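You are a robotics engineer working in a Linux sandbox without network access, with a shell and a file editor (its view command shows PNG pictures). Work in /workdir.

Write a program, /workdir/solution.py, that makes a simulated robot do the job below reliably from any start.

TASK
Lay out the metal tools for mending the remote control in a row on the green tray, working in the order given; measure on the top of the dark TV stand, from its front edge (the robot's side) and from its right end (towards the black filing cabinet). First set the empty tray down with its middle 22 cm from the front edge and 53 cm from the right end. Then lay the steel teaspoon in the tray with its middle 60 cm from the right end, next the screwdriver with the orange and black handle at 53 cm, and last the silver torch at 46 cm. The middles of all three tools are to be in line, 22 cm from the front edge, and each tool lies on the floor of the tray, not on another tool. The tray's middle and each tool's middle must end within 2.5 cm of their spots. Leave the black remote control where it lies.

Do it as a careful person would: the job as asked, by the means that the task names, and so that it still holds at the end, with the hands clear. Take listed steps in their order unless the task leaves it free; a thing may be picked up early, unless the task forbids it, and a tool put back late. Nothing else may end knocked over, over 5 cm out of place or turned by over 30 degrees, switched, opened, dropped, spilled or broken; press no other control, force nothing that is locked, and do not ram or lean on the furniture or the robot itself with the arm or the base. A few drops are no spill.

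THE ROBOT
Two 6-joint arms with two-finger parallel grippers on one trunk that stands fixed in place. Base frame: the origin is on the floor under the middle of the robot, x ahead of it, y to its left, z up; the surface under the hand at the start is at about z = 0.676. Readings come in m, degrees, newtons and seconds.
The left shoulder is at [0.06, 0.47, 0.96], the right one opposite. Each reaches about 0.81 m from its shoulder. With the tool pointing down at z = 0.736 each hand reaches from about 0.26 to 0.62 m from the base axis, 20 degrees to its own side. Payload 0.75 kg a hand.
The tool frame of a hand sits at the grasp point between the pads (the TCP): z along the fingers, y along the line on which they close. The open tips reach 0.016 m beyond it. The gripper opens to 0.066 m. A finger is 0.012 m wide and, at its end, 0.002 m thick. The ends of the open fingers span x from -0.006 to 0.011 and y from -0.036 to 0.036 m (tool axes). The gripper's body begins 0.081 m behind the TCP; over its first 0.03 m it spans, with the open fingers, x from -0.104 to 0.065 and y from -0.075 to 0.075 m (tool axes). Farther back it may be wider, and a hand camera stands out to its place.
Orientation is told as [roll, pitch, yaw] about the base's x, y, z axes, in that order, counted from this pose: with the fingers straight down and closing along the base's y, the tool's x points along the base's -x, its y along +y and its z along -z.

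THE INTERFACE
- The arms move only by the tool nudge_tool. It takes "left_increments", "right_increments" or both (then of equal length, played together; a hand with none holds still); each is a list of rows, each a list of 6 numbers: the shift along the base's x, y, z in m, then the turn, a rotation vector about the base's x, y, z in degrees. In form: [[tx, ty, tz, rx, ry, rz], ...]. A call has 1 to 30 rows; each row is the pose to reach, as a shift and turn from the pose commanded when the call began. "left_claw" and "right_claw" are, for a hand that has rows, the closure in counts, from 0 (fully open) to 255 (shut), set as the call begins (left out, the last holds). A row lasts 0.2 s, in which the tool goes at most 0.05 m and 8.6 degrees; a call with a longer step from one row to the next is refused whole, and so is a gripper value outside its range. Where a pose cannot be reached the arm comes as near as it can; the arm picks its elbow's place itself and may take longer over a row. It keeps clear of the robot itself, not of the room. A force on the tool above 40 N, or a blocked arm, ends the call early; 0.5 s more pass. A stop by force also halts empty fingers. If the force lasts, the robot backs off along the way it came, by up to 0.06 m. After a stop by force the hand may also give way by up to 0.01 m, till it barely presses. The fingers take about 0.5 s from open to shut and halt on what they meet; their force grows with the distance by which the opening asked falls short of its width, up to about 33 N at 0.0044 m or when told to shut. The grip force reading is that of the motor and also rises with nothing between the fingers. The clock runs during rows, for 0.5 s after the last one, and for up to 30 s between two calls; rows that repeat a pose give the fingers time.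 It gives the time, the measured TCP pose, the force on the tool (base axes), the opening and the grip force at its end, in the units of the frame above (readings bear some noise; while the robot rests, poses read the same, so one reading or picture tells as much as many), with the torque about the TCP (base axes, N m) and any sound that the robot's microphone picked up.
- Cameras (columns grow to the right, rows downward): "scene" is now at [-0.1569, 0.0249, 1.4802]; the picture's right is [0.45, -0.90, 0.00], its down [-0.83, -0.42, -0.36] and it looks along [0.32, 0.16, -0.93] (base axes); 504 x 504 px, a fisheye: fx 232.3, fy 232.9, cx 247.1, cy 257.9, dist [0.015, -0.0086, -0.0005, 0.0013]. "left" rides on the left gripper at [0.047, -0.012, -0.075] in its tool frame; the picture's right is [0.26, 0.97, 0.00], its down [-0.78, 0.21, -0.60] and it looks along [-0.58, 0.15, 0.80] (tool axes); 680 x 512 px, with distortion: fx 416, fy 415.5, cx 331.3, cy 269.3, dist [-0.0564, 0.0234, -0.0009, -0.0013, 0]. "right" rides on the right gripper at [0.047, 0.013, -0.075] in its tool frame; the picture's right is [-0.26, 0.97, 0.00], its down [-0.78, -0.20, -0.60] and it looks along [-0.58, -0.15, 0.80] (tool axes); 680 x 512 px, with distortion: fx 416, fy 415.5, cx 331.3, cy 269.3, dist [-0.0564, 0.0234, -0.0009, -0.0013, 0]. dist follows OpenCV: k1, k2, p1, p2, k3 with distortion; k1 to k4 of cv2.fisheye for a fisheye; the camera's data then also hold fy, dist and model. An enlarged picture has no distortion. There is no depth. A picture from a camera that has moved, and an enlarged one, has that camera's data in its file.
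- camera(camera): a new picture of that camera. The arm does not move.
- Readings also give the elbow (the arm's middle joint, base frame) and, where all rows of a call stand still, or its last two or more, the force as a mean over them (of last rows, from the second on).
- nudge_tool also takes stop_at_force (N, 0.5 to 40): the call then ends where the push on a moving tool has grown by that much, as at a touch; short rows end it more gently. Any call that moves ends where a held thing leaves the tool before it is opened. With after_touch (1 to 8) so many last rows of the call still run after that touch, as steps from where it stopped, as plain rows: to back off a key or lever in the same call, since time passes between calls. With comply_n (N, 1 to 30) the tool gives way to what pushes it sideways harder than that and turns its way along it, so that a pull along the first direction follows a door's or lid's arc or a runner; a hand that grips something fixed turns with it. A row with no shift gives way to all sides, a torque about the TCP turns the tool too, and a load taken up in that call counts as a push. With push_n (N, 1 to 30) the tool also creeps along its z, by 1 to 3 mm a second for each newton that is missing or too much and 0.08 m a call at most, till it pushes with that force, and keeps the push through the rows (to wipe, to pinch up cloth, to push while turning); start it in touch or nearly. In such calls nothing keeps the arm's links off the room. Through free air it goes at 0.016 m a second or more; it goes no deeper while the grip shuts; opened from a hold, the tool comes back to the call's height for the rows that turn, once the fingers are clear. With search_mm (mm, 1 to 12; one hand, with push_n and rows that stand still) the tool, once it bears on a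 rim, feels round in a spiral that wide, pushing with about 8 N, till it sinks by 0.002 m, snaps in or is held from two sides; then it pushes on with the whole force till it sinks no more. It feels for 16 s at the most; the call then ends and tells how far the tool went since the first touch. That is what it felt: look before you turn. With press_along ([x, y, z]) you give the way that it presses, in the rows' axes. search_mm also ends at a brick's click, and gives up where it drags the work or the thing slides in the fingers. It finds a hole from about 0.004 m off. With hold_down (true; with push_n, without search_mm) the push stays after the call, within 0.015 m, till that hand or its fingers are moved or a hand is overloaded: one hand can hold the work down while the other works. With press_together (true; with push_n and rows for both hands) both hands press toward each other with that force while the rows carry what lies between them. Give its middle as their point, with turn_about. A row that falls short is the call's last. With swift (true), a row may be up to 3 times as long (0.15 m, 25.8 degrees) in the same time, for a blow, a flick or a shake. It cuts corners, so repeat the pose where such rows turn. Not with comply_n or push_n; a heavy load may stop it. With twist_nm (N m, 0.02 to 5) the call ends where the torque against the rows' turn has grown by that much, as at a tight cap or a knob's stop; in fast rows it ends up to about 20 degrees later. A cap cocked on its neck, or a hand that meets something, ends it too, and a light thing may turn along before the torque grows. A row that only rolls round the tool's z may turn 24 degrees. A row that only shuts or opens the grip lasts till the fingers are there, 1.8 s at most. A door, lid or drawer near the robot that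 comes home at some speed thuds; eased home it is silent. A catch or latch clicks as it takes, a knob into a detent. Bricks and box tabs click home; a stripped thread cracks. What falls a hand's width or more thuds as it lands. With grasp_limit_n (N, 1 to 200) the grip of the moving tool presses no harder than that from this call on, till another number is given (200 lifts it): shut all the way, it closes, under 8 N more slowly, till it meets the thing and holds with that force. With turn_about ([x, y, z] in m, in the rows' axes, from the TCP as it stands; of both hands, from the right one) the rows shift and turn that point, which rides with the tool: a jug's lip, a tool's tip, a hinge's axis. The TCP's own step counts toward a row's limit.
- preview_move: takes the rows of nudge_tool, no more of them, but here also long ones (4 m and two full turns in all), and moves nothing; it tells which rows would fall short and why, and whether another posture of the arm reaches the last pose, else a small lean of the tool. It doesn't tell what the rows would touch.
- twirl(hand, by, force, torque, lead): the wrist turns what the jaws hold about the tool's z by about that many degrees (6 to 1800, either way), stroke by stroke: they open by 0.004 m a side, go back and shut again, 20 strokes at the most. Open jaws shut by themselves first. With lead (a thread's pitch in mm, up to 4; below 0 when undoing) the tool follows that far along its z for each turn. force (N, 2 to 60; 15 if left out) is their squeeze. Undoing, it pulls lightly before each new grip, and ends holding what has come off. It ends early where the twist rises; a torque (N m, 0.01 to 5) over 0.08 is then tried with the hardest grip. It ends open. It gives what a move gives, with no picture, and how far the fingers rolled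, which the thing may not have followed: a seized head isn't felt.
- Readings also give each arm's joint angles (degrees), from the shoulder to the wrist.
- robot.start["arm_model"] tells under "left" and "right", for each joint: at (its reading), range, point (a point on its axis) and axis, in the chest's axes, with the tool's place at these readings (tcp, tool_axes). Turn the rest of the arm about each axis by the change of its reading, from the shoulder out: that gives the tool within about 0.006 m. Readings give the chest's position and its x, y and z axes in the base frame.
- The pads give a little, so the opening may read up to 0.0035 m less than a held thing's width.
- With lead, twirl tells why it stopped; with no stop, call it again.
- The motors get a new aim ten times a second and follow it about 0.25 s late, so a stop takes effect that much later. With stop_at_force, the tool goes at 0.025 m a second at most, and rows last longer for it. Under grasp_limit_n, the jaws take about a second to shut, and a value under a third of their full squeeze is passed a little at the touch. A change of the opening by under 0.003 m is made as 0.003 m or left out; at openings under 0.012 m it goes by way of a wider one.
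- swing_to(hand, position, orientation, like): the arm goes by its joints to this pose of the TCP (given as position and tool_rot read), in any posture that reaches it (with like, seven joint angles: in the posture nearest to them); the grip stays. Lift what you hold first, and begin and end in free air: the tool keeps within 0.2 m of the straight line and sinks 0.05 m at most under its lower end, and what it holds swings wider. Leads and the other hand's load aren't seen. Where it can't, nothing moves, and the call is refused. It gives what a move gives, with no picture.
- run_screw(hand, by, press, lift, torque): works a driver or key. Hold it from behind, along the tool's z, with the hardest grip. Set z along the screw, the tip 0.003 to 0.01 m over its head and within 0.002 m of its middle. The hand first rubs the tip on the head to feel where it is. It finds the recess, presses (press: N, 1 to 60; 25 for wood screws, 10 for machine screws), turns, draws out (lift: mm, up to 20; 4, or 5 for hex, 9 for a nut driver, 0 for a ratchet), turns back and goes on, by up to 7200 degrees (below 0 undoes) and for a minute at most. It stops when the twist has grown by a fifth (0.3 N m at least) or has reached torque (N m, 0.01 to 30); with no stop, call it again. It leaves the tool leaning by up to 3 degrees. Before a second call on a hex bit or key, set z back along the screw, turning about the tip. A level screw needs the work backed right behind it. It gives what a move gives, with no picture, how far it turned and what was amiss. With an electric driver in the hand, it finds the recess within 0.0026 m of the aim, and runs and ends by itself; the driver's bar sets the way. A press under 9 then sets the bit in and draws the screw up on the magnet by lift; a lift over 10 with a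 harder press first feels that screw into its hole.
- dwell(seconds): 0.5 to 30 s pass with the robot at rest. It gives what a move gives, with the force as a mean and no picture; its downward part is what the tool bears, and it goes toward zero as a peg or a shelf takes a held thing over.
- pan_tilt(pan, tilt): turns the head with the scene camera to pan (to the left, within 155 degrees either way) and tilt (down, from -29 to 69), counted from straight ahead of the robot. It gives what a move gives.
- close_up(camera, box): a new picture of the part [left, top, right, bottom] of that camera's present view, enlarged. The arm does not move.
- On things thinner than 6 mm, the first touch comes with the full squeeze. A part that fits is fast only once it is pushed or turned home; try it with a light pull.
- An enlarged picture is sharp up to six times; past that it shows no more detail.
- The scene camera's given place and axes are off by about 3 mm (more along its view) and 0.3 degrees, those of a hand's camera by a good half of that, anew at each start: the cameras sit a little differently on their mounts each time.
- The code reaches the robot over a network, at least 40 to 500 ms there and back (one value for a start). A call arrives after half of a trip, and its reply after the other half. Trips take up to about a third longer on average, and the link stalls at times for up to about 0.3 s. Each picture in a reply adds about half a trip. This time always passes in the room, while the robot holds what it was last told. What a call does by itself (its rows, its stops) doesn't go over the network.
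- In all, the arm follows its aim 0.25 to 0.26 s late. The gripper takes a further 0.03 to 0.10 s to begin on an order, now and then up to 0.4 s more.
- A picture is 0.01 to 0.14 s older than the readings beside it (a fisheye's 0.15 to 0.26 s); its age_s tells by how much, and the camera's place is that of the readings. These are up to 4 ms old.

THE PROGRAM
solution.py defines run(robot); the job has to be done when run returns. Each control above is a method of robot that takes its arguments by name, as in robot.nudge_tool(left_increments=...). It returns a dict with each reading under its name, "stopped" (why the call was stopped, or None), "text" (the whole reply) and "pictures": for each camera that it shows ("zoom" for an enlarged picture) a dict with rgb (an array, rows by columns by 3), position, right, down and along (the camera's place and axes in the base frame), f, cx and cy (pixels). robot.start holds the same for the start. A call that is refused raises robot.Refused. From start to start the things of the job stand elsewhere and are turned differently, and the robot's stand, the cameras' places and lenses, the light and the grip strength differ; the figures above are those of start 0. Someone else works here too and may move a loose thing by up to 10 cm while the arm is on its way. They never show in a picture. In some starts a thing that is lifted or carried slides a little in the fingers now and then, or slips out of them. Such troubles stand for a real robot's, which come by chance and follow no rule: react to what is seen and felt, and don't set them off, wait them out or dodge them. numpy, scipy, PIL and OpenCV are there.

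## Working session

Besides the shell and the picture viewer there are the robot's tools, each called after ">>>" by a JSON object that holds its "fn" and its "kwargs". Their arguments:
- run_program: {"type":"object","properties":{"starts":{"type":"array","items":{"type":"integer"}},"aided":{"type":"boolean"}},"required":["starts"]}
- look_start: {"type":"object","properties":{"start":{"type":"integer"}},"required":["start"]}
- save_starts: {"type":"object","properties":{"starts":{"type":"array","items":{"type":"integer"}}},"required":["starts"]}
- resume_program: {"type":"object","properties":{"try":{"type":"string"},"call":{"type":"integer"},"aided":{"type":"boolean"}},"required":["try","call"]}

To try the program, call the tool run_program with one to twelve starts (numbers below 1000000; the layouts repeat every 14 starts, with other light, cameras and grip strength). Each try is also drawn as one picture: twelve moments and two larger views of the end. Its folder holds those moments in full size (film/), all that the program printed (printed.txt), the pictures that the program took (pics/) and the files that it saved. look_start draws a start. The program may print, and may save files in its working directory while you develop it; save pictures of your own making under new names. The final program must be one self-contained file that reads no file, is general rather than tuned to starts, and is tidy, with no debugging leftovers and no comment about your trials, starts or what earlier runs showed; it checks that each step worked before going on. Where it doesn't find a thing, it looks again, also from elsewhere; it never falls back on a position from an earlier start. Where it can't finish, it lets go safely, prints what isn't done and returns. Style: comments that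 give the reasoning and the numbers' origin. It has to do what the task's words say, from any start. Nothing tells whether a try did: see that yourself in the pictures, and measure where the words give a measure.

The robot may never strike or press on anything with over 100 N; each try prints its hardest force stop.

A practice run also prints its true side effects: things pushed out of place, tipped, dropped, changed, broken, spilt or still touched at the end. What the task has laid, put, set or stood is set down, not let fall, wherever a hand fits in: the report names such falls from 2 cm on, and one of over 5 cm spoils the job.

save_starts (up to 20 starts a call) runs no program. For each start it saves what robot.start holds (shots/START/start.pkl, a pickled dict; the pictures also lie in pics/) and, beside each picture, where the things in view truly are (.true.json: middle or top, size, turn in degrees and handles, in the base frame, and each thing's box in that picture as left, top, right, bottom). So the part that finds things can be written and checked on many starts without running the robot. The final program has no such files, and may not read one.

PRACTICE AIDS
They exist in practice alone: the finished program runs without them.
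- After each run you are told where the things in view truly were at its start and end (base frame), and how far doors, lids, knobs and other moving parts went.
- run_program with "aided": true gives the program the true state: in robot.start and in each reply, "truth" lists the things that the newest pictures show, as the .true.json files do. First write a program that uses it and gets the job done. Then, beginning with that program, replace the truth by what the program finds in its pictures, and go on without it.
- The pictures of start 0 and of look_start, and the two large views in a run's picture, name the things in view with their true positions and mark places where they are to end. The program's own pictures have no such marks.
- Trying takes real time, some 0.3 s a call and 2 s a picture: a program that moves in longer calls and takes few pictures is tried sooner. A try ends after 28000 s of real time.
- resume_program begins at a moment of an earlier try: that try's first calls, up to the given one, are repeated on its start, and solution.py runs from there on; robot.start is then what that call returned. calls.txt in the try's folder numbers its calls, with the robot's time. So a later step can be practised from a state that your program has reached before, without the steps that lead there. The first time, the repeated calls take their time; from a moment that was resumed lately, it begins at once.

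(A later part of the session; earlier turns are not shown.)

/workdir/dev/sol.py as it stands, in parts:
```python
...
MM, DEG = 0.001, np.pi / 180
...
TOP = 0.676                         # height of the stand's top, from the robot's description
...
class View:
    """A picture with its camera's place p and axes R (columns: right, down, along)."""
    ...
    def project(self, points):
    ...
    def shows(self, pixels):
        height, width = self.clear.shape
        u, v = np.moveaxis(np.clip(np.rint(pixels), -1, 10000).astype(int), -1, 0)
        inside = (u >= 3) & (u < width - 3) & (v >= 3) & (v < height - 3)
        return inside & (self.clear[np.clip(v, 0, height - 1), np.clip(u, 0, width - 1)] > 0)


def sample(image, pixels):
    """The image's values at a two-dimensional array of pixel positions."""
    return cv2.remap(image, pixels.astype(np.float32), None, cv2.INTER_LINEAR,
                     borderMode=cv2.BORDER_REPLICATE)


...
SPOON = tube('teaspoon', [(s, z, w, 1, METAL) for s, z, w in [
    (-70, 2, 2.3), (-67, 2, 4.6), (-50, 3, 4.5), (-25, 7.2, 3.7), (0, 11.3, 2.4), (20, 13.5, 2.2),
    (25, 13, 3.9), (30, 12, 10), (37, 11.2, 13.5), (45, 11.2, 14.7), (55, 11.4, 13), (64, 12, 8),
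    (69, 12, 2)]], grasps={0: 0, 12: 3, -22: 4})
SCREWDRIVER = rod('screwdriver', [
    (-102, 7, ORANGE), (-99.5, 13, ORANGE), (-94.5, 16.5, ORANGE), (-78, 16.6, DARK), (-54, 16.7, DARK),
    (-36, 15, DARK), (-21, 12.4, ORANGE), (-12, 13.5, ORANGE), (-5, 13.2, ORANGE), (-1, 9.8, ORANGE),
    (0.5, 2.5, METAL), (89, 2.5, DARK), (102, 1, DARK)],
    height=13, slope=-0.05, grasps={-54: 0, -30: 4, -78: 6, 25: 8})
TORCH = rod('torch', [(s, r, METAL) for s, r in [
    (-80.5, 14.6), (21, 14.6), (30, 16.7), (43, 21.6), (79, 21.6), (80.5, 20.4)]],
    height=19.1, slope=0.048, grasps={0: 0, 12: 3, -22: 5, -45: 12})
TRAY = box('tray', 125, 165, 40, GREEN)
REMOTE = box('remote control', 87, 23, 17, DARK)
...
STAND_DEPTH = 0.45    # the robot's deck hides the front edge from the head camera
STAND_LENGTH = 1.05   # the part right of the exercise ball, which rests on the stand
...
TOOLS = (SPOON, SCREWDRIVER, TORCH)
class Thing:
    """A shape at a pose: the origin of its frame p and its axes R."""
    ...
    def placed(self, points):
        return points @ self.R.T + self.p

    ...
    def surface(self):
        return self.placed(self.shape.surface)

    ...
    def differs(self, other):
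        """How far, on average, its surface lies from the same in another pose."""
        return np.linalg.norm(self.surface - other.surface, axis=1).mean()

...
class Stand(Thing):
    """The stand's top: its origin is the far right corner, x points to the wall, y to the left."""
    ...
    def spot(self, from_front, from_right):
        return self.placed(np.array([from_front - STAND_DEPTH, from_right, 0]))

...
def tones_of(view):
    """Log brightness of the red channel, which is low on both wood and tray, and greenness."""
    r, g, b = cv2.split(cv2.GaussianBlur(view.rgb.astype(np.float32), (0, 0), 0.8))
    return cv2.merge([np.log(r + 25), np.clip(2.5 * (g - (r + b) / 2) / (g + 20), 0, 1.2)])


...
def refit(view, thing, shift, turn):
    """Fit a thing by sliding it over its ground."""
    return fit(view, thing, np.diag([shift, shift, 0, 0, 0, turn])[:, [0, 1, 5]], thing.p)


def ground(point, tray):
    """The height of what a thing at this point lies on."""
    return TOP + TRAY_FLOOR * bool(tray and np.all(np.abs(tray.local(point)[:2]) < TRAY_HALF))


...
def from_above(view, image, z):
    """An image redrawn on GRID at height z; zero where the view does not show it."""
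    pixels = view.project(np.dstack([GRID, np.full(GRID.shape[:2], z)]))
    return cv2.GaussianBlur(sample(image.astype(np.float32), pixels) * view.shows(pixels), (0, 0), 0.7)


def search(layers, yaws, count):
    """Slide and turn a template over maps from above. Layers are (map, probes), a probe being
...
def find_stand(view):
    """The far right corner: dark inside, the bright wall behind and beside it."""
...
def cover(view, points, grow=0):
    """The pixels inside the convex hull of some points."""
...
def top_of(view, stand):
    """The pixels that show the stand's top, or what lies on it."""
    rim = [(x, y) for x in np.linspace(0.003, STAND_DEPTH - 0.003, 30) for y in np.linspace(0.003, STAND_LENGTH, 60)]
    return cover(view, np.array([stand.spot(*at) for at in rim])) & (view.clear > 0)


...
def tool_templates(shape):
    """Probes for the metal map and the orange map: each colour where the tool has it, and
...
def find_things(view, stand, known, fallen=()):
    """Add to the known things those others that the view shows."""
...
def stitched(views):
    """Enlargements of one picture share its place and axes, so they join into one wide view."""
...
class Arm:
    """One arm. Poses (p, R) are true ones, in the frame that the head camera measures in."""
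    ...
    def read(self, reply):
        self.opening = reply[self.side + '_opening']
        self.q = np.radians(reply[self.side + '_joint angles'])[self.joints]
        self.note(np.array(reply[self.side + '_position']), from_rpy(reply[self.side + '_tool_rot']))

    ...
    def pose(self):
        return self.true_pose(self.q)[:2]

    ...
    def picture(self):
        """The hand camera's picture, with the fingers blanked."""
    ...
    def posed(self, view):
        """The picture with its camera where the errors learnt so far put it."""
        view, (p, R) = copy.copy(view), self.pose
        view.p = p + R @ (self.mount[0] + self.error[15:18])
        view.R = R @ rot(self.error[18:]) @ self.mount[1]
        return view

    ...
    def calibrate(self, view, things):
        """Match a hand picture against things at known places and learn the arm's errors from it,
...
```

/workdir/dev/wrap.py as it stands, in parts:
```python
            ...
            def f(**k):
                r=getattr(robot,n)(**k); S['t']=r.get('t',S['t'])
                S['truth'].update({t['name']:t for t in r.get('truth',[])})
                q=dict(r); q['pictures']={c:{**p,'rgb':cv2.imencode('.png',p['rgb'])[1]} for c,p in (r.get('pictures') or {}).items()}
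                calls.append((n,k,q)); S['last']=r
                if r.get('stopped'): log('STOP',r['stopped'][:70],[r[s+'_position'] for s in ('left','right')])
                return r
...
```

View /workdir/tmp/m.jpg

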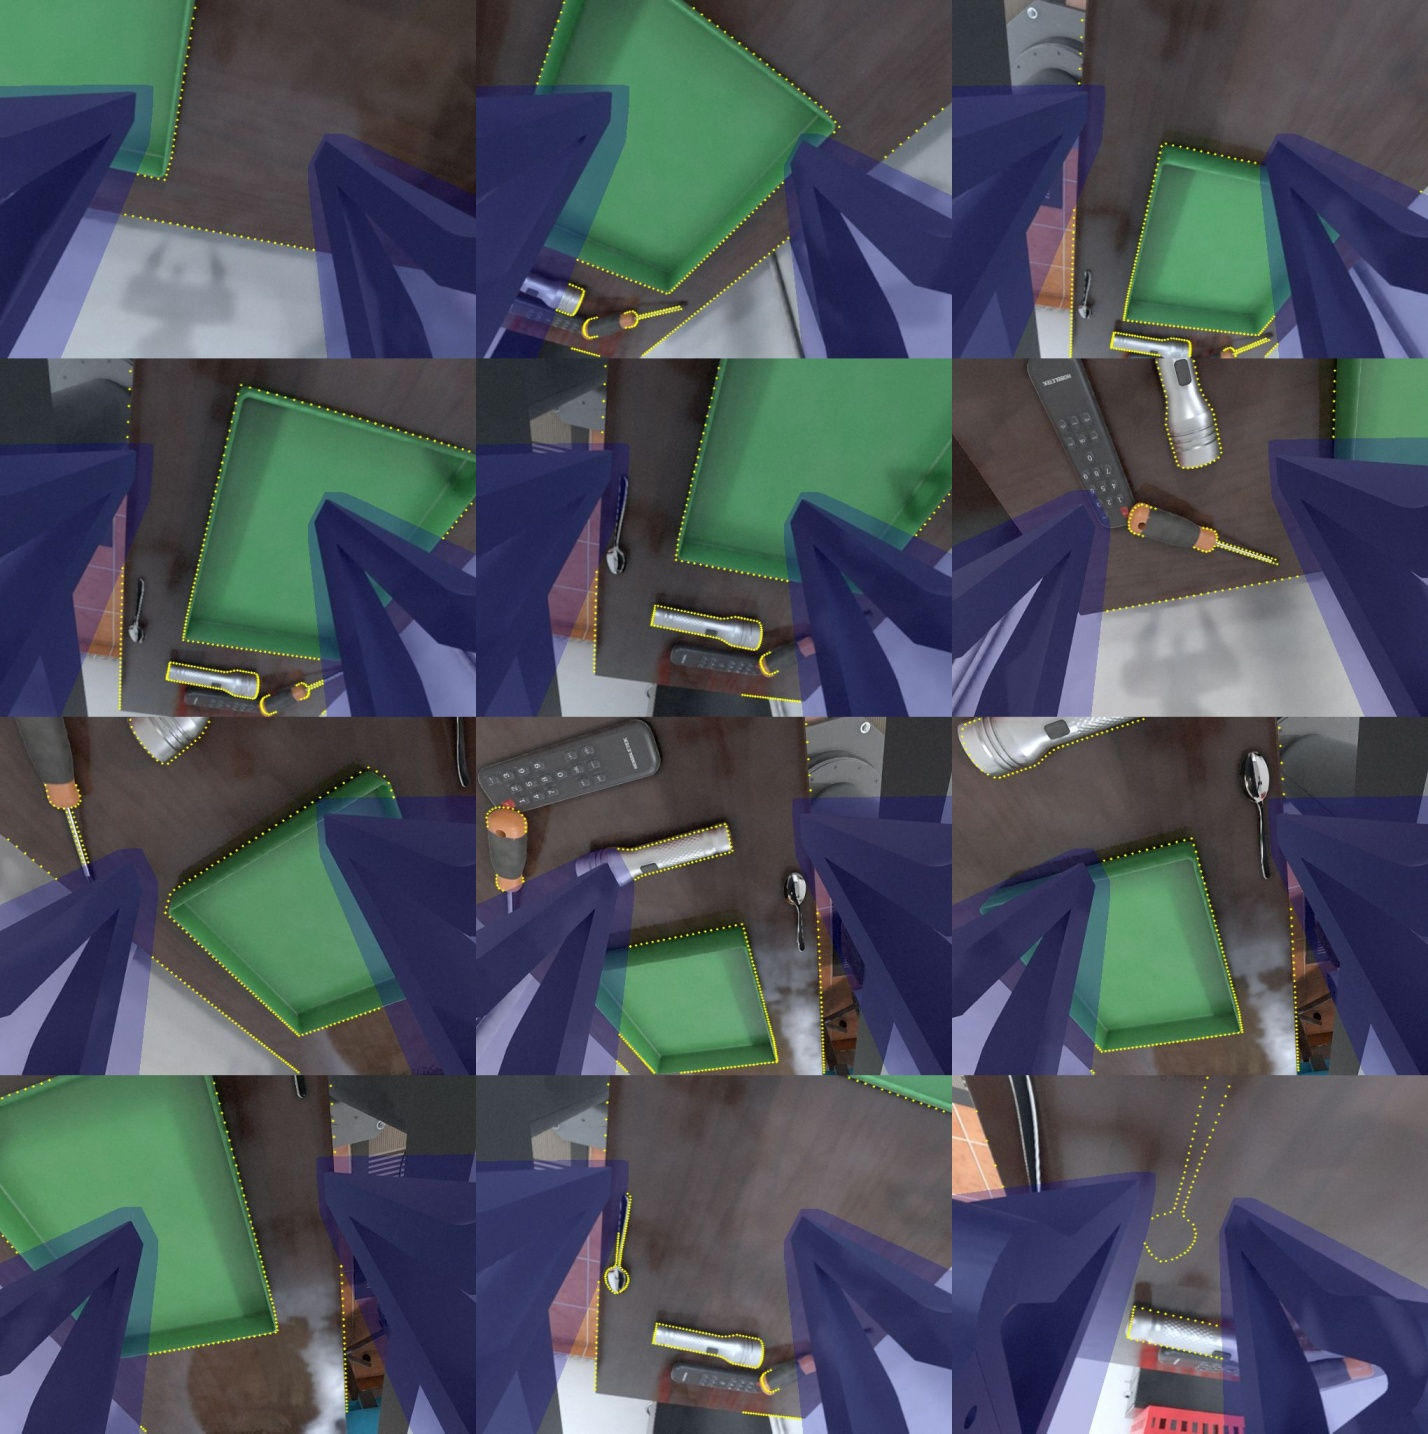

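```bash
cd /workdir && cat > dev/h2.py <<'E'
# cache hand views (posed by calibrating on the truth) for offline tests of finding the spoon
import sys,glob,pickle,os; sys.path[:0]=['/workdir/dev']
from sol import *
NAMES={TRAY:'tent peg tray',SPOON:'teaspoon',SCREWDRIVER:'cross screwdriver',TORCH:'torch',REMOTE:'remote control'}
def one(f):
    start,calls=pickle.load(open(f,'rb')); name=f.split('/')[-2]; out=[]
    class Rb:
        def camera(s,camera):
            p=dict(s.rep['pictures'][camera]); p['rgb']=cv2.imdecode(p['rgb'],1); return {'pictures':{camera:p}}
    Rb.start=start; rb=Rb(); arms={s:Arm(rb,s) for s in ('left','right')}; T={t['name']:t for t in start['truth']}; seen=collections.Counter()
    for i,(n,k,q) in enumerate(calls):
        T.update({t['name']:t for t in q.get('truth',[])})
        if 'left_position' in q:
            for a in arms.values(): a.read(q)
        if n!='camera' or k['camera']=='scene' or 'teaspoon' not in T: continue
        arm=arms[k['camera']]; h=arm.pose[0][2]-TOP
        if arm.opening<.06 or h<.10: continue
        key=(arm.side,*np.round(arm.reading[0]/.02),*np.round(T['teaspoon']['centre'],2),*np.round(T['tent peg tray']['centre'],2)); seen[key]+=1
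        if seen[key]>1: continue
        rb.rep=q; top=T['tv stand top']['top']; stand=Stand([top[0]+.225,top[1]-.509],0); things={}
        for sh in NAMES:
            t=T.get(NAMES[sh])
            if t: things[sh]=Thing(sh,t['centre'],np.radians(t['yaw']+90*(sh is REMOTE)))
        for sh in TOOLS:
            if sh in things: things[sh].p[2]=ground(things[sh].p,things[TRAY])
        v=arm.picture(); arm.calibrate(v,[stand]+[t for s,t in things.items() if s not in (SPOON,REMOTE)]); v=arm.posed(v)
        there='teaspoon' in {t['name'] for t in q.get('truth',[])}
        v.rgb=cv2.imencode('.png',v.rgb)[1]; v.clear=cv2.imencode('.png',v.clear)[1]
        out.append(dict(name=name,i=i,side=arm.side,h=h,view=v,stand=stand.p,things={s.name:(t.p,t.yaw) for s,t in things.items()},spoon=T['teaspoon'],there=there))
    return out
def load(c):
    v=copy.copy(c['view']); v.rgb=cv2.imdecode(v.rgb,1); v.clear=cv2.imdecode(v.clear,0)
    return v,Stand(c['stand'],0),{s:Thing(s,c['things'][s.name][0],c['things'][s.name][1],c['things'][s.name][0][2]) for s in NAMES if s.name in c['things']}
if __name__=='__main__':
    import multiprocessing as mp
    fs=sorted(sum([glob.glob(f'/workdir/runs/{r}*/calls.pkl') for r in sys.argv[2:]],[]))
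    res=sum(mp.Pool(2).map(one,fs,1),[]); pickle.dump(res,open(sys.argv[1],'wb')); print(len(res))
E
export OMP_NUM_THREADS=1; time python3 dev/h2.py tmp/h2.pkl 014 015 017 018
cat > dev/h3.py <<'E'
from h2 import *
C=pickle.load(open('/workdir/tmp/h2.pkl','rb')); tiles=[]
rng=np.random.default_rng(1); sel=[]
for c in C:
    v,stand,things=load(c); s=things[SPOON]; vis=v.shows(v.project(s.surface)).mean() if c['there'] else 0
    c['vis']=vis
    if vis>.8 and c['spoon']['centre'][2]<.70: sel.append(c)
print(len(C),len(sel),sum((c['spoon'].get('tilt') or 0)>90 for c in sel),sum(c['spoon']['centre'][0]<.26 for c in sel))
A=[c for c in sel if (c['spoon'].get('tilt') or 0)>90]; B=[c for c in sel if c['spoon']['centre'][0]<.27 and c not in A]; D=[c for c in sel if c['spoon']['centre'][0]>=.27 and (c['spoon'].get('tilt') or 0)<90]
for c in [A[i] for i in rng.permutation(len(A))[:14]]+[B[i] for i in rng.permutation(len(B))[:14]]+[D[i] for i in rng.permutation(len(D))[:12]]:
    v,stand,things=load(c); s=things[SPOON]
    g=np.stack(np.meshgrid(np.arange(-.09,.09,.0005),np.arange(-.035,.035,.0005)),-1); P=s.placed(np.dstack([g,np.full(g.shape[:2],.008)]))
    im=sample(((v.rgb[...,::-1]/255.)**.7*255).astype(np.uint8),v.project(P)); cv2.putText(im,f"{c['name'][1:3]}_{c['name'][9:]} {c['i']} h{c['h']*1000:.0f} t{c['spoon'].get('tilt')}",(2,12),0,.45,(0,255,255)); tiles.append(im)
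while len(tiles)%4: tiles.append(0*tiles[0])
cv2.imwrite('/workdir/tmp/m.jpg',np.vstack([np.hstack(tiles[i:i+4]) for i in range(0,len(tiles),4)]))
E
cd dev && python3 h3.py
```

```text
579
579 81 7 23
real	0m41.599s
user	1m17.844s
sys	0m2.645s
```

View /workdir/tmp/m.jpg

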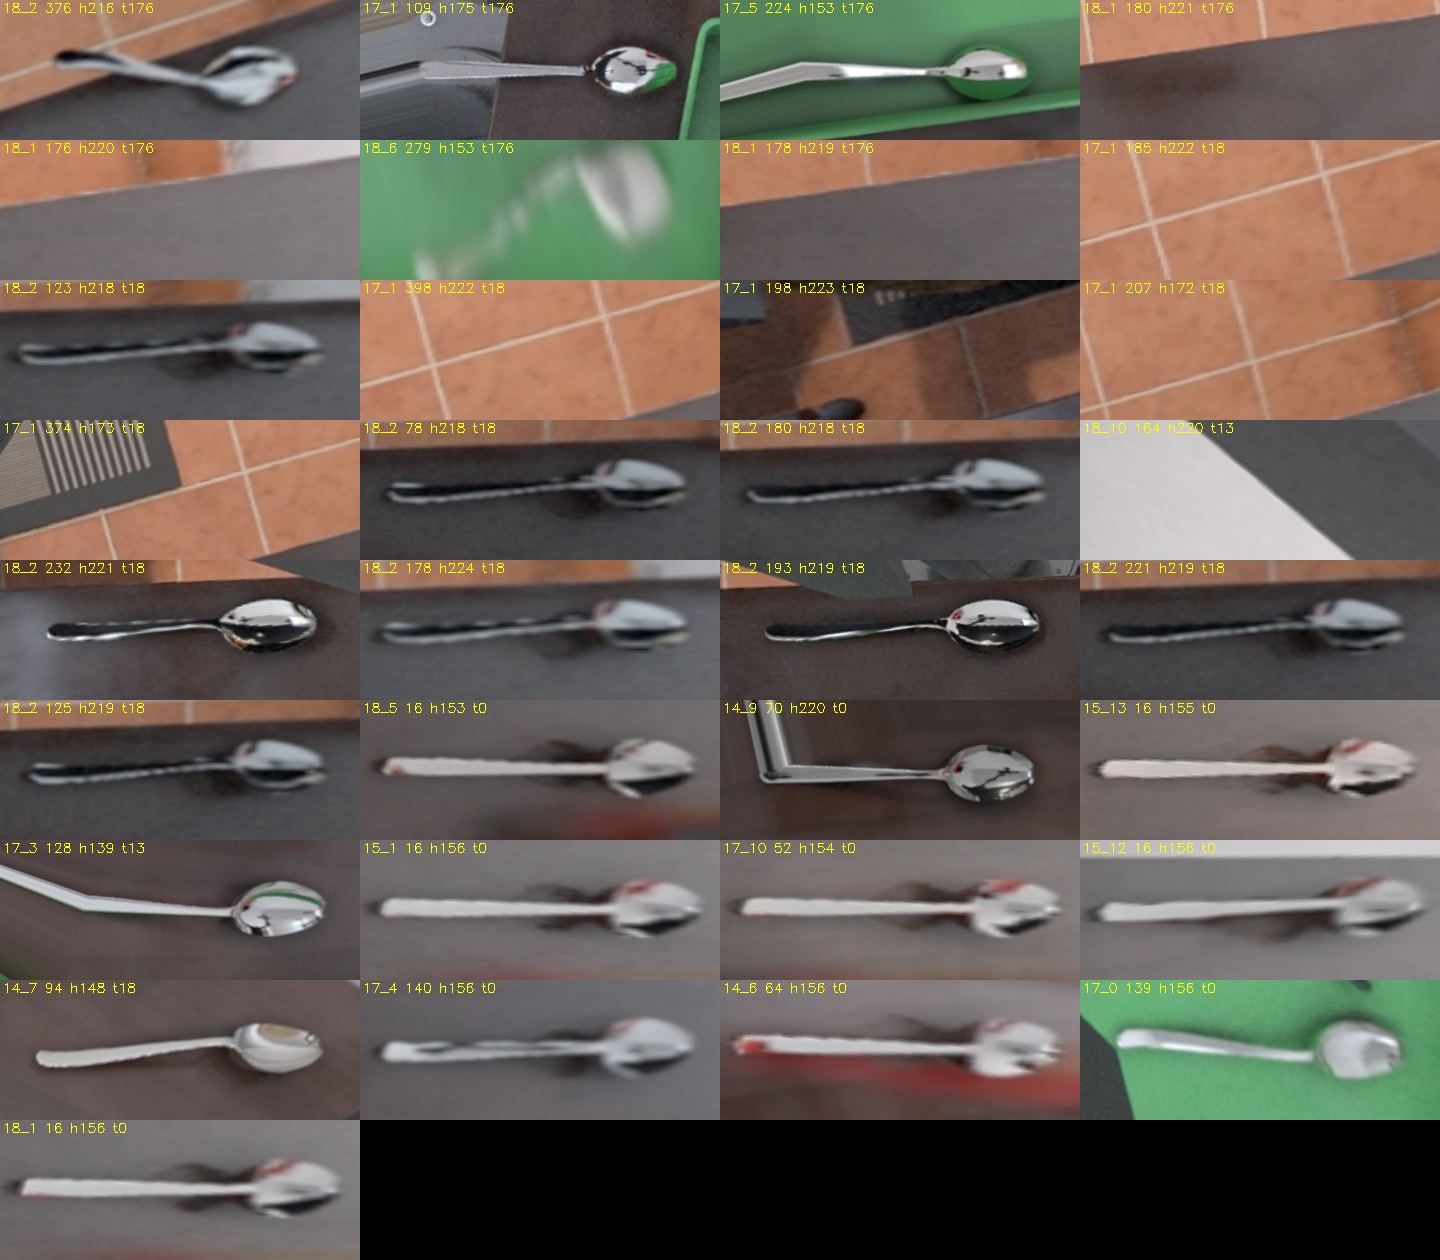

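```bash
cd /workdir/dev && cat > h4.py <<'E'
from h2 import *
import sol
C=pickle.load(open('/workdir/tmp/h2.pkl','rb')); C=[c for c in C if c['h']>.19]
def one(i):
    c=C[i]; v,stand,things=load(c); s=things.pop(SPOON); on=.67<c['spoon']['centre'][2]<.70
    vis=v.shows(v.project(s.surface)).mean() if on and c['there'] else 0
    rim=[(x,y) for x in np.linspace(0.007,STAND_DEPTH-0.007,30) for y in np.linspace(0.007,STAND_LENGTH,60)]
    free=cover(v,np.array([stand.spot(*at) for at in rim]))&(v.clear>0); tones=tones_of(v)
    if not free.any(): return None
    def above(image):
        image=np.where(free,image-np.median(image[free]),0); coded=np.clip(128+100*image,0,255).astype(np.uint8)
        return image-(cv2.medianBlur(coded,101)-128.0)/100
    ng=np.clip(1-1.5*tones[...,1],0,1); d=above(tones[...,0])
    L=tones[...,0]; k=np.ones((7,7),np.uint8); rng_=cv2.dilate(L,k)-cv2.erode(L,k)
    maps={'lit':np.clip(d/.55,0,1)*ng,'abs':np.clip(np.maximum(d/.55,(-d-.1)/.3),0,1)*ng,
          'abs2':np.clip(np.maximum(cv2.dilate(d.astype(np.float32),np.ones((3,3),np.uint8))/.55,(-d-.15)/.3),0,1)*ng}
    fr=free.copy()
    for sh in (SCREWDRIVER,TORCH):
        if sh in things: fr&=~cover(v,things[sh].surface,2)
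    out={}
    for name,m in maps.items():
        z=TOP+SPOON.surface[:,2].mean()+3*MM; res=[]
        for score,xy,yaw in search([(from_above(v,m*fr,z),tool_templates(SPOON)[0])],np.arange(0,360,5)*DEG,3):
            if score<.2: continue
            t,a=refit(v,Thing(SPOON,xy,yaw,ground(np.r_[xy,TOP],things[TRAY])),6*MM,2.5*DEG)
            near=on and np.linalg.norm((t.p-s.p)[:2])<.08
            res.append((score,a,near,near and t.differs(s)<.015,t.p[:2],t.yaw))
        out[name]=res
    return c['name'],c['i'],vis,c['spoon'],out
if __name__=='__main__':
    import multiprocessing as mp
    R=[r for r in mp.Pool(2).map(one,range(len(C)),4) if r]; pickle.dump(R,open('/workdir/tmp/h4.pkl','wb'))
E
export OMP_NUM_THREADS=1; time python3 h4.py; cat > h5.py <<'E'
import pickle,numpy as np
R=pickle.load(open('/workdir/tmp/h4.pkl','rb')); print(len(R))
for m in R[0][4]:
    print('==',m)
    T=[(r[0][1:3]+'_'+r[0][9:],r[1],max([(x[0],x[1]) for x in r[4][m] if x[3]],default=(0,0))) for r in R if r[2]>.75]
    print('true',len(T),' '.join(f'{n}/{i}:{s:.2f},{a:.2f}' for n,i,(s,a) in T if s+a<1.25))
    P=sorted([(x[0]+x[1],x[0],x[1],r[0][1:3]+'_'+r[0][9:],r[1],x[4]) for r in R for x in r[4][m] if not x[2]],key=lambda x:-x[0])[:14]
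    print('phantom',' '.join(f'{n}/{i}:{s:.2f},{a:.2f}@{p[0]:.2f},{p[1]:.2f}' for _,s,a,n,i,p in P))
E
python3 h5.py
```

```text
233
== lit
true 26 18_2/76:0.00,0.00 18_2/78:0.29,0.58 18_2/80:0.36,0.72 18_2/123:0.27,0.59 18_2/125:0.26,0.60 18_2/127:0.35,0.71 18_2/178:0.28,0.62 18_2/180:0.30,0.59 18_2/191:0.00,0.00 18_2/193:0.30,0.50 18_2/221:0.00,0.00 18_2/232:0.00,0.00 18_2/376:0.00,0.00 18_2/378:0.38,0.71
phantom 17_9/137:0.66,0.62@0.36,-0.11 14_11/14:0.25,0.84@0.30,-0.20 17_9/137:0.56,0.50@0.35,-0.11 18_11/14:0.22,0.84@0.30,-0.19 18_25/14:0.23,0.77@0.31,-0.19 17_25/14:0.23,0.67@0.31,-0.19 18_10/131:0.45,0.44@0.30,0.24 15_25/14:0.23,0.66@0.31,-0.19 14_2/14:0.26,0.60@0.30,-0.17 18_2/14:0.26,0.60@0.30,-0.17 18_3/188:0.46,0.39@0.30,0.15 18_10/175:0.45,0.40@0.30,0.24 18_10/131:0.42,0.43@0.30,0.16 18_3/188:0.49,0.35@0.31,0.23
== abs
true 26 18_2/76:0.00,0.00 18_2/78:0.00,0.00 18_2/80:0.48,0.75 18_2/123:0.36,0.59 18_2/125:0.00,0.00 18_2/127:0.47,0.73 18_2/178:0.37,0.59 18_2/180:0.49,0.61 18_2/191:0.42,0.65 18_2/193:0.66,0.53 18_2/221:0.49,0.61 18_2/232:0.45,0.60 18_2/376:0.00,0.00 18_2/378:0.43,0.59
phantom 17_9/137:0.63,0.62@0.36,-0.11 14_7/60:0.39,0.71@0.46,-0.17 14_9/14:0.39,0.69@0.56,-0.19 17_9/137:0.51,0.50@0.35,-0.11 18_2/191:0.63,0.39@0.35,-0.25 18_10/131:0.64,0.36@0.48,-0.28 18_2/232:0.56,0.44@0.35,-0.25 18_10/175:0.61,0.37@0.48,-0.28 18_10/843:0.60,0.36@0.48,-0.28 18_10/131:0.61,0.32@0.49,-0.29 18_2/191:0.58,0.35@0.36,-0.26 14_9/14:0.68,0.25@0.57,-0.30 17_5/46:0.33,0.58@0.38,-0.37 18_1/185:0.40,0.51@0.44,-0.36
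== abs2
true 26 18_2/76:0.51,0.61 18_2/78:0.57,0.64 18_2/123:0.50,0.60 18_2/125:0.54,0.64 18_2/178:0.49,0.60 18_2/180:0.60,0.62 18_2/191:0.55,0.64 18_2/221:0.60,0.61 18_2/376:0.00,0.00 18_2/378:0.51,0.59
phantom 17_9/137:0.68,0.62@0.36,-0.11 17_9/137:0.54,0.50@0.35,-0.11 18_2/191:0.59,0.41@0.36,-0.25 18_10/131:0.61,0.35@0.48,-0.28 18_2/232:0.51,0.44@0.35,-0.25 18_10/843:0.56,0.37@0.48,-0.28 18_10/175:0.56,0.36@0.48,-0.28 18_2/182:0.50,0.42@0.40,-0.29 17_0/14:0.55,0.35@0.51,-0.26 15_0/14:0.55,0.36@0.51,-0.26 18_2/191:0.55,0.35@0.36,-0.26 17_0/14:0.60,0.30@0.48,-0.17 14_9/14:0.65,0.25@0.58,-0.30 18_10/131:0.58,0.32@0.49,-0.29
real	3m26.369s
user	6m48.471s
sys	0m0.248s
```

```bash
cd /workdir/dev && cat > h6.py <<'E'
# head surveys of earlier runs: score and agreement of the true spoon and of phantoms
from h2 import *
def surveys(f):
    start,calls=pickle.load(open(f,'rb')); T={t['name']:t for t in start['truth']}; run=[]; seen=set()
    for i,(n,k,q) in enumerate(calls):
        T.update({t['name']:t for t in q.get('truth',[])})
        run=run+[q] if n=='close_up' else []
        if len(run)==3:
            key=(*np.round(T['teaspoon']['centre'],2),*np.round(T['tent peg tray']['centre'],1))
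            if key in seen: continue
            seen.add(key); vs=[]
            for q in run:
                p=dict(q['pictures']['zoom']); p['rgb']=cv2.imdecode(p['rgb'],1); vs.append(View(p))
            yield i,stitched(vs),dict(T)
def one(f):
    R=[]
    for i,v,T in surveys(f):
        stand=find_stand(v)
        if not stand: continue
        sp=T['teaspoon']; s=Thing(SPOON,sp['centre'],np.radians(sp['yaw'])); on=.67<sp['centre'][2]<.72
        things=find_things(v,stand,{SPOON:Thing(SPOON,[0,3],0),REMOTE:Thing(REMOTE,[0,3],0)})
        free=top_of(v,stand); tones=tones_of(v)
        def above(image):
            image=np.where(free,image-np.median(image[free]),0); coded=np.clip(128+100*image,0,255).astype(np.uint8)
            return image-(cv2.medianBlur(coded,101)-128.0)/100
        ng=np.clip(1-1.5*tones[...,1],0,1); d=above(tones[...,0])
        maps={'lit':np.clip(d/.55,0,1)*ng,'abs2':np.clip(np.maximum(cv2.dilate(d.astype(np.float32),np.ones((3,3),np.uint8))/.55,(-d-.15)/.3),0,1)*ng}
        fr=free.copy()
        for sh in (SCREWDRIVER,TORCH):
            if sh in things: fr&=~cover(v,things[sh].surface,2)
        out={}
        for name,m in maps.items():
            z=TOP+SPOON.surface[:,2].mean()+3*MM; res=[]
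            for score,xy,yaw in search([(from_above(v,m*fr,z),tool_templates(SPOON)[0])],np.arange(0,360,5)*DEG,3):
                if score<.2: continue
                t,a=refit(v,Thing(SPOON,xy,yaw,ground(np.r_[xy,TOP],things.get(TRAY))),6*MM,2.5*DEG)
                near=on and np.linalg.norm((t.p-s.p)[:2])<.08; s.p[2]=t.p[2]
                res.append((score,a,near,near and t.differs(s)<.02,t.p[:2],t.yaw))
            out[name]=res
        R.append((f.split('/')[-2],i,float(on and sp['centre'][0]>.25),sp,out))
    return R
if __name__=='__main__':
    import multiprocessing as mp
    fs=sorted(sum([glob.glob(f'/workdir/runs/{r}*/calls.pkl') for r in sys.argv[1:]],[]))
    pickle.dump(sum(mp.Pool(2).map(one,fs,1),[]),open('/workdir/tmp/h6.pkl','wb'))
E
export OMP_NUM_THREADS=1; time python3 h6.py 014 015 017 018; sed -e 's/h4.pkl/h6.pkl/' -e 's/s+a<1.25/s+a<1.2/' h5.py > h7.py; python3 h7.py
```

```text
194
== lit
true 186 17_1/106:0.40,0.47 17_25/72:0.51,0.51 17_3/125:0.38,0.65 17_5/70:0.00,0.00 17_5/92:0.00,0.00 17_9/134:0.00,0.00 18_2/311:0.41,0.52 18_5/69:0.55,0.63
phantom 18_6/117:0.26,0.45@0.39,-0.28 15_20/72:0.27,0.41@0.38,-0.29 18_2/413:0.26,0.37@0.32,-0.08 18_25/204:0.25,0.36@0.54,0.44 17_9/9:0.29,0.32@0.35,-0.37 17_9/43:0.29,0.31@0.35,-0.37 14_2/103:0.27,0.33@0.58,0.49 14_9/67:0.29,0.30@0.35,-0.37 15_16/94:0.26,0.33@0.60,0.50 15_16/66:0.26,0.33@0.60,0.50 14_6/9:0.25,0.33@0.40,-0.28 14_9/9:0.29,0.30@0.35,-0.37 14_9/42:0.29,0.30@0.35,-0.37 18_11/242:0.27,0.32@0.58,0.44
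== abs2
true 186 17_1/106:0.43,0.43 17_10/117:0.42,0.76 17_25/72:0.50,0.51 17_3/125:0.43,0.63 17_5/70:0.00,0.00 17_5/92:0.00,0.00 17_5/212:0.50,0.69 17_9/134:0.00,0.00 18_2/311:0.47,0.51 18_5/69:0.00,0.00
phantom 17_10/216:0.57,0.45@0.55,-0.30 18_11/134:0.58,0.41@0.42,-0.34 18_11/242:0.57,0.41@0.42,-0.34 18_11/221:0.57,0.41@0.42,-0.34 18_11/191:0.57,0.41@0.42,-0.34 18_11/87:0.57,0.41@0.42,-0.34 18_11/156:0.57,0.41@0.42,-0.34 18_11/110:0.57,0.41@0.43,-0.34 18_11/9:0.56,0.42@0.43,-0.34 14_11/9:0.55,0.41@0.43,-0.34 14_11/165:0.55,0.41@0.43,-0.34 14_11/137:0.55,0.41@0.43,-0.34 14_11/76:0.55,0.40@0.43,-0.34 18_25/204:0.52,0.41@0.41,-0.34
real	6m24.488s
user	12m19.706s
sys	0m12.295s
```

```bash
cd /workdir && grep -B7 -A2 'force on the tool' runs/018_start2/dev.txt | grep -v '  cal' | head -12 | cut -c1-200; echo; grep -B7 -A1 'STOP.*force on the tool' runs/018_start3/dev.txt | grep -v '  cal'| cut -c1-200; echo; for f in runs/01[4578]_*/dev.txt; do awk -v f=$f '/PLAN/{p=$0; sub(/.*PLAN /,"",p); sub(/->.*unsettled/,"",p)} /sight/{s=$NF} /grip 0.0 ->/{ if (p ~ /:teas/) {o=$(NF-1); print substr(f,6,11), p, "tilt", s, "op", o}}' $f; done > tmp/spoon_grips.txt; awk '$NF<3' tmp/spoon_grips.txt | grep -v -E '018_start(3|10)'; wc -l < tmp/spoon_grips.txt;  echo; awk '$NF>=3 && $(NF-2)>5' tmp/spoon_grips.txt | awk '{print $5,$(NF-2)}' | sort | uniq -c
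```

```text
[320   577]   sight [253.5 -98.7] -66.4 pitch 0 was [254.  -98.5] truth [253. -94. 683.] -67.0 13
[321   579]   move r [ 260 -123   38] miss [ 0.5 -0.6  0.8] F [-5.0, -7.8, 8.5] op 25.9
[322   579]   sight [253.4 -98.4] -65.9 pitch 0 was [253.5 -98.7] truth [253. -94. 683.] -67.0 13
[323   581]   move r [ 258 -117   20] miss [ 0.4  0.5 -0.9] F [-5.0, -8.0, 8.7] op 25.9
[324   582]   move r [ 258 -117   13] miss [ 0.2 -0.1 -3.1] F [-8.4, -14.7, 16.7] op 26.6
[325   583] STOP stopped in row 1 (right hand): the force on the tool passed its limit  [[0.2397, 0.3806, 1.0474], [0.2521, -0.1117, 0.6927]]
[326   584]   move r [ 256 -116   16] miss [ 0.2  0.1 -0.1] F [1.9, 4.1, -12.0] op 18.9
[327   586]   grip 28.9 -> 28.8 0.0
[328   588]   move r [ 265 -136   75] miss [-3.7 -3.6 -7.7] F [7.4, 8.4, -11.0] op 28.8
[329   590]   move r [ 280 -157  155] miss [-0.2 -3.4 -2.9] F [9.5, 10.0, -8.4] op 28.8
[330   593]   move r [ 260 -440  374] miss [-0.9 -3.2 -3.5] F [2.5, 2.2, -7.9] op 28.8
[331   594] >> the right arm stopped: stopped in row 1 (right hand): the force on the tool passed its limit at 43 N (the readings are from after the stop); the commanded pose is now the measured one

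[120   234]   sight [ 384.1 -252. ] -65.7 pitch 0 was [ 384.4 -252.2] truth [ 387. -256.  683.] -67.0 13
[121   237]   move r [ 386 -258   39] miss [-0.8  0.1  0.9] F [-11.8, -6.1, 8.2] op 31.5
[122   237]   sight [ 383.9 -252.2] -65.7 pitch 0 was [ 384.1 -252. ] truth [ 387. -256.  683.] -67.0 13
[123   239]   move r [ 383 -252   21] miss [-2.7 -1.2 -0.4] F [-8.3, -3.0, 7.3] op 31.5
[124   240]   move r [ 383 -252   16] miss [-2.7 -1.6 -3.5] F [-8.4, -4.3, 14.9] op 32.2
[125   241] STOP stopped in row 1 (right hand): the force on the tool passed its limit  [[0.2395, 0.3808, 1.0479], [0.3869, -0.2542, 0.6962]]
[126   242]   move r [ 384 -252   20] miss [0.4 0.2 0.2] F [-4.4, -1.8, -6.8] op 9.9

017_start1/ r:teas c6 g0+p-20 r0,0  ['teas'] tilt 176 op 0.0
017_start25 l:teas c11 g0+p-10 r0,0  ['teas'] tilt 176 op 0.0
017_start25 l:teas c11 g0-p-10 r0,0  ['teas'] tilt 176 op 0.0
017_start25 l:teas c12 g0+p0 r0,0  ['teas'] tilt 176 op 0.0
017_start25 l:teas c12 g0+p-10 r0,0  ['teas'] tilt 176 op 0.0
017_start25 l:teas c14 g0-p0 r0,0  ['teas'] tilt 176 op 0.0
017_start25 l:teas c14 g0+p10 r0,0  ['teas'] tilt 176 op 0.0
017_start25 l:teas c14 g0+p-20 r0,0  ['teas'] tilt 176 op 0.0
017_start25 l:teas c16 g1-p-10 r0,0  ['teas'] tilt 176 op 0.0
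017_start25 l:teas c15 g1+p0 r0,0  ['teas'] tilt 176 op 0.0
017_start25 l:teas c15 g0+p-30 r0,0  ['teas'] tilt 176 op 0.0
017_start25 l:teas c14 g0+p-10 r0,0  ['teas'] tilt 176 op 0.0
017_start25 l:teas c15 g1-p0 r0,0  ['teas'] tilt 176 op 0.0
017_start5/ r:teas c11 g0+p-20 r0,0  ['teas'] tilt 27 op 0.0
018_start1/ r:teas c6 g0-p0 r0,0  [] tilt 0 op 0.0
018_start11 l:teas c11 g1-p10 r10,0  [] tilt 176 op 0.0
018_start2/ r:teas c48 g1-p-20 r30,0  ['scre'] tilt 18 op 1.8
018_start2/ r:teas c50 g1+p20 r-30,0  ['scre', 'teas'] tilt 176 op 1.8
018_start2/ l:teas c5 g0+p-30 r0,0  ['scre', 'teas'] tilt 176 op 1.8
018_start2/ l:teas c4 g0+p-20 r0,0  ['scre', 'teas'] tilt 13 op 1.8
018_start2/ l:teas c1 g0+p-20 r0,0  ['scre', 'teas'] tilt 13 op 1.8
018_start25 l:teas c13 g0+p-30 r0,0  ['teas'] tilt 5 op 1.9
129

      1 r-10,0 13
      9 r0,0 13
      1 r0,0 167
     11 r0,0 176
     18 r0,0 18
      2 r0,0 28
      1 r0,0 29
      1 r10,0 13
```

```bash
cd /workdir && grep -B24 -m1 'did not get' runs/018_start1/dev.txt | cut -c1-200 | head -22; python3 - <<'E'
import pickle,numpy as np
s,c=pickle.load(open('/workdir/runs/018_start11/calls.pkl','rb'))
print(s['arm_model']['left']['range'])
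for i in (138,143,147,148,150,151,152): print(i,c[i][0],c[i][2].get('left_joint angles'))
E
```

```text
[ 45    93]   move r [ 400 -250  220] miss [-0.9 -1.2  2.7] F [-12.0, -8.3, 0.8] op 65.9
[ 46    93]   cal 9 dp [ 7.8 -3.3 -3. ] {'st': 0.89, 'scre': 0.9, 'torc': 0.85}
[ 47    98]   move r [ 400 -200  220] miss [ 1.2  0.3 -1.7] F [-12.8, -11.0, -2.7] op 65.9
[ 48    98]   cal 10 dp [-0.4  2.2  0. ] {'st': 0.78, 'tray': 0.91, 'scre': 0.92, 'teas': 0.96}
[ 49   100]   move r [ 315 -223  148] miss [ 1.2  0.8 -3.1] F [11.7, 8.9, -4.9] op 65.9
[ 50   100]   cal 11 dp [ 1.  -0.2  0.3] {'st': 0.31, 'tray': 0.88, 'teas': 0.97}
[ 50   100]   sight [ 316.4 -227.5] -89.6 pitch 0 was [ 315.5 -226.9] truth [ 310. -227.  683.] -90.0 0
[ 51   102]   move r [ 316 -224   88] miss [1.4 2.2 1.9] F [0.3, 1.0, 5.7] op 65.9
[ 52   102]   cal 12 dp [ 0.2 -0.1  0.3] {'st': 0.26, 'tray': 0.83, 'teas': 0.9}
[ 52   102]   sight [ 316.3 -228.2] -89.7 pitch 0 was [ 316.4 -227.5] truth [ 310. -227.  683.] -90.0 0
[ 53   105]   grip 32.8 -> 33.1 0.0
[ 54   106]   move r [ 316 -225   58] miss [-0.9 -0.5  0.1] F [-5.8, -8.5, 7.0] op 33.1
[ 55   106]   cal 13 dp [-0.2  0.1  0.4] {'tray': 0.86, 'teas': 0.4}
[ 55   106]   sight [ 317.7 -228.7] -90.1 pitch 0 was [ 316.3 -228.2] truth [ 309. -164.  683.] -90.0 0
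[ 56   109]   move r [ 318 -225   36] miss [-0.9 -0.7 -0.6] F [-8.1, -8.0, 6.7] op 33.1
[ 57   109]   cal 14 dp [0.1 0.1 0. ] {'tray': 0.87, 'teas': 0.37}
[ 57   109]   sight [ 317.5 -228.9] -90.3 pitch 0 was [ 317.7 -228.7] truth [ 309. -164.  683.] -90.0 0
[ 58   112]   move r [ 317 -225   18] miss [-0.4  0.2 -1. ] F [-7.0, -6.6, 8.0] op 33.1
[ 59   114]   grip 0.0 -> 0.0 19.5
[ 60   115]   move r [ 320 -224   19] miss [-1.2 -1.4 -0.6] F [-8.3, -6.2, 5.8] op 0.0
[ 61   117]   grip 14.8 -> 15.0 0.0
[ 62   120]   move r [ 321 -223   75] miss [ 0.   1.1 -2. ] F [8.1, 8.3, -10.9] op 15.0
[[-175.0, 175.0], [-104.0, 70.0], [0.0, 0.0], [2.0, 178.0], [-175.0, 175.0], [-105.0, 126.0], [-175.0, 175.0]]
138 camera None
143 camera None
147 nudge_tool [63.0, 62.9, 0.0, 60.2, 4.0, 35.9, 174.3]
148 nudge_tool [63.7, 62.9, 0.0, 60.1, 3.7, 36.1, 174.8]
150 nudge_tool [63.7, 62.9, 0.0, 60.1, 3.0, 36.1, 175.4]
151 nudge_tool [35.3, -24.4, 0.0, 121.8, 1.1, 82.4, 50.2]
152 nudge_tool [28.0, -31.7, 0.0, 120.8, -0.3, 89.1, 33.2]
```

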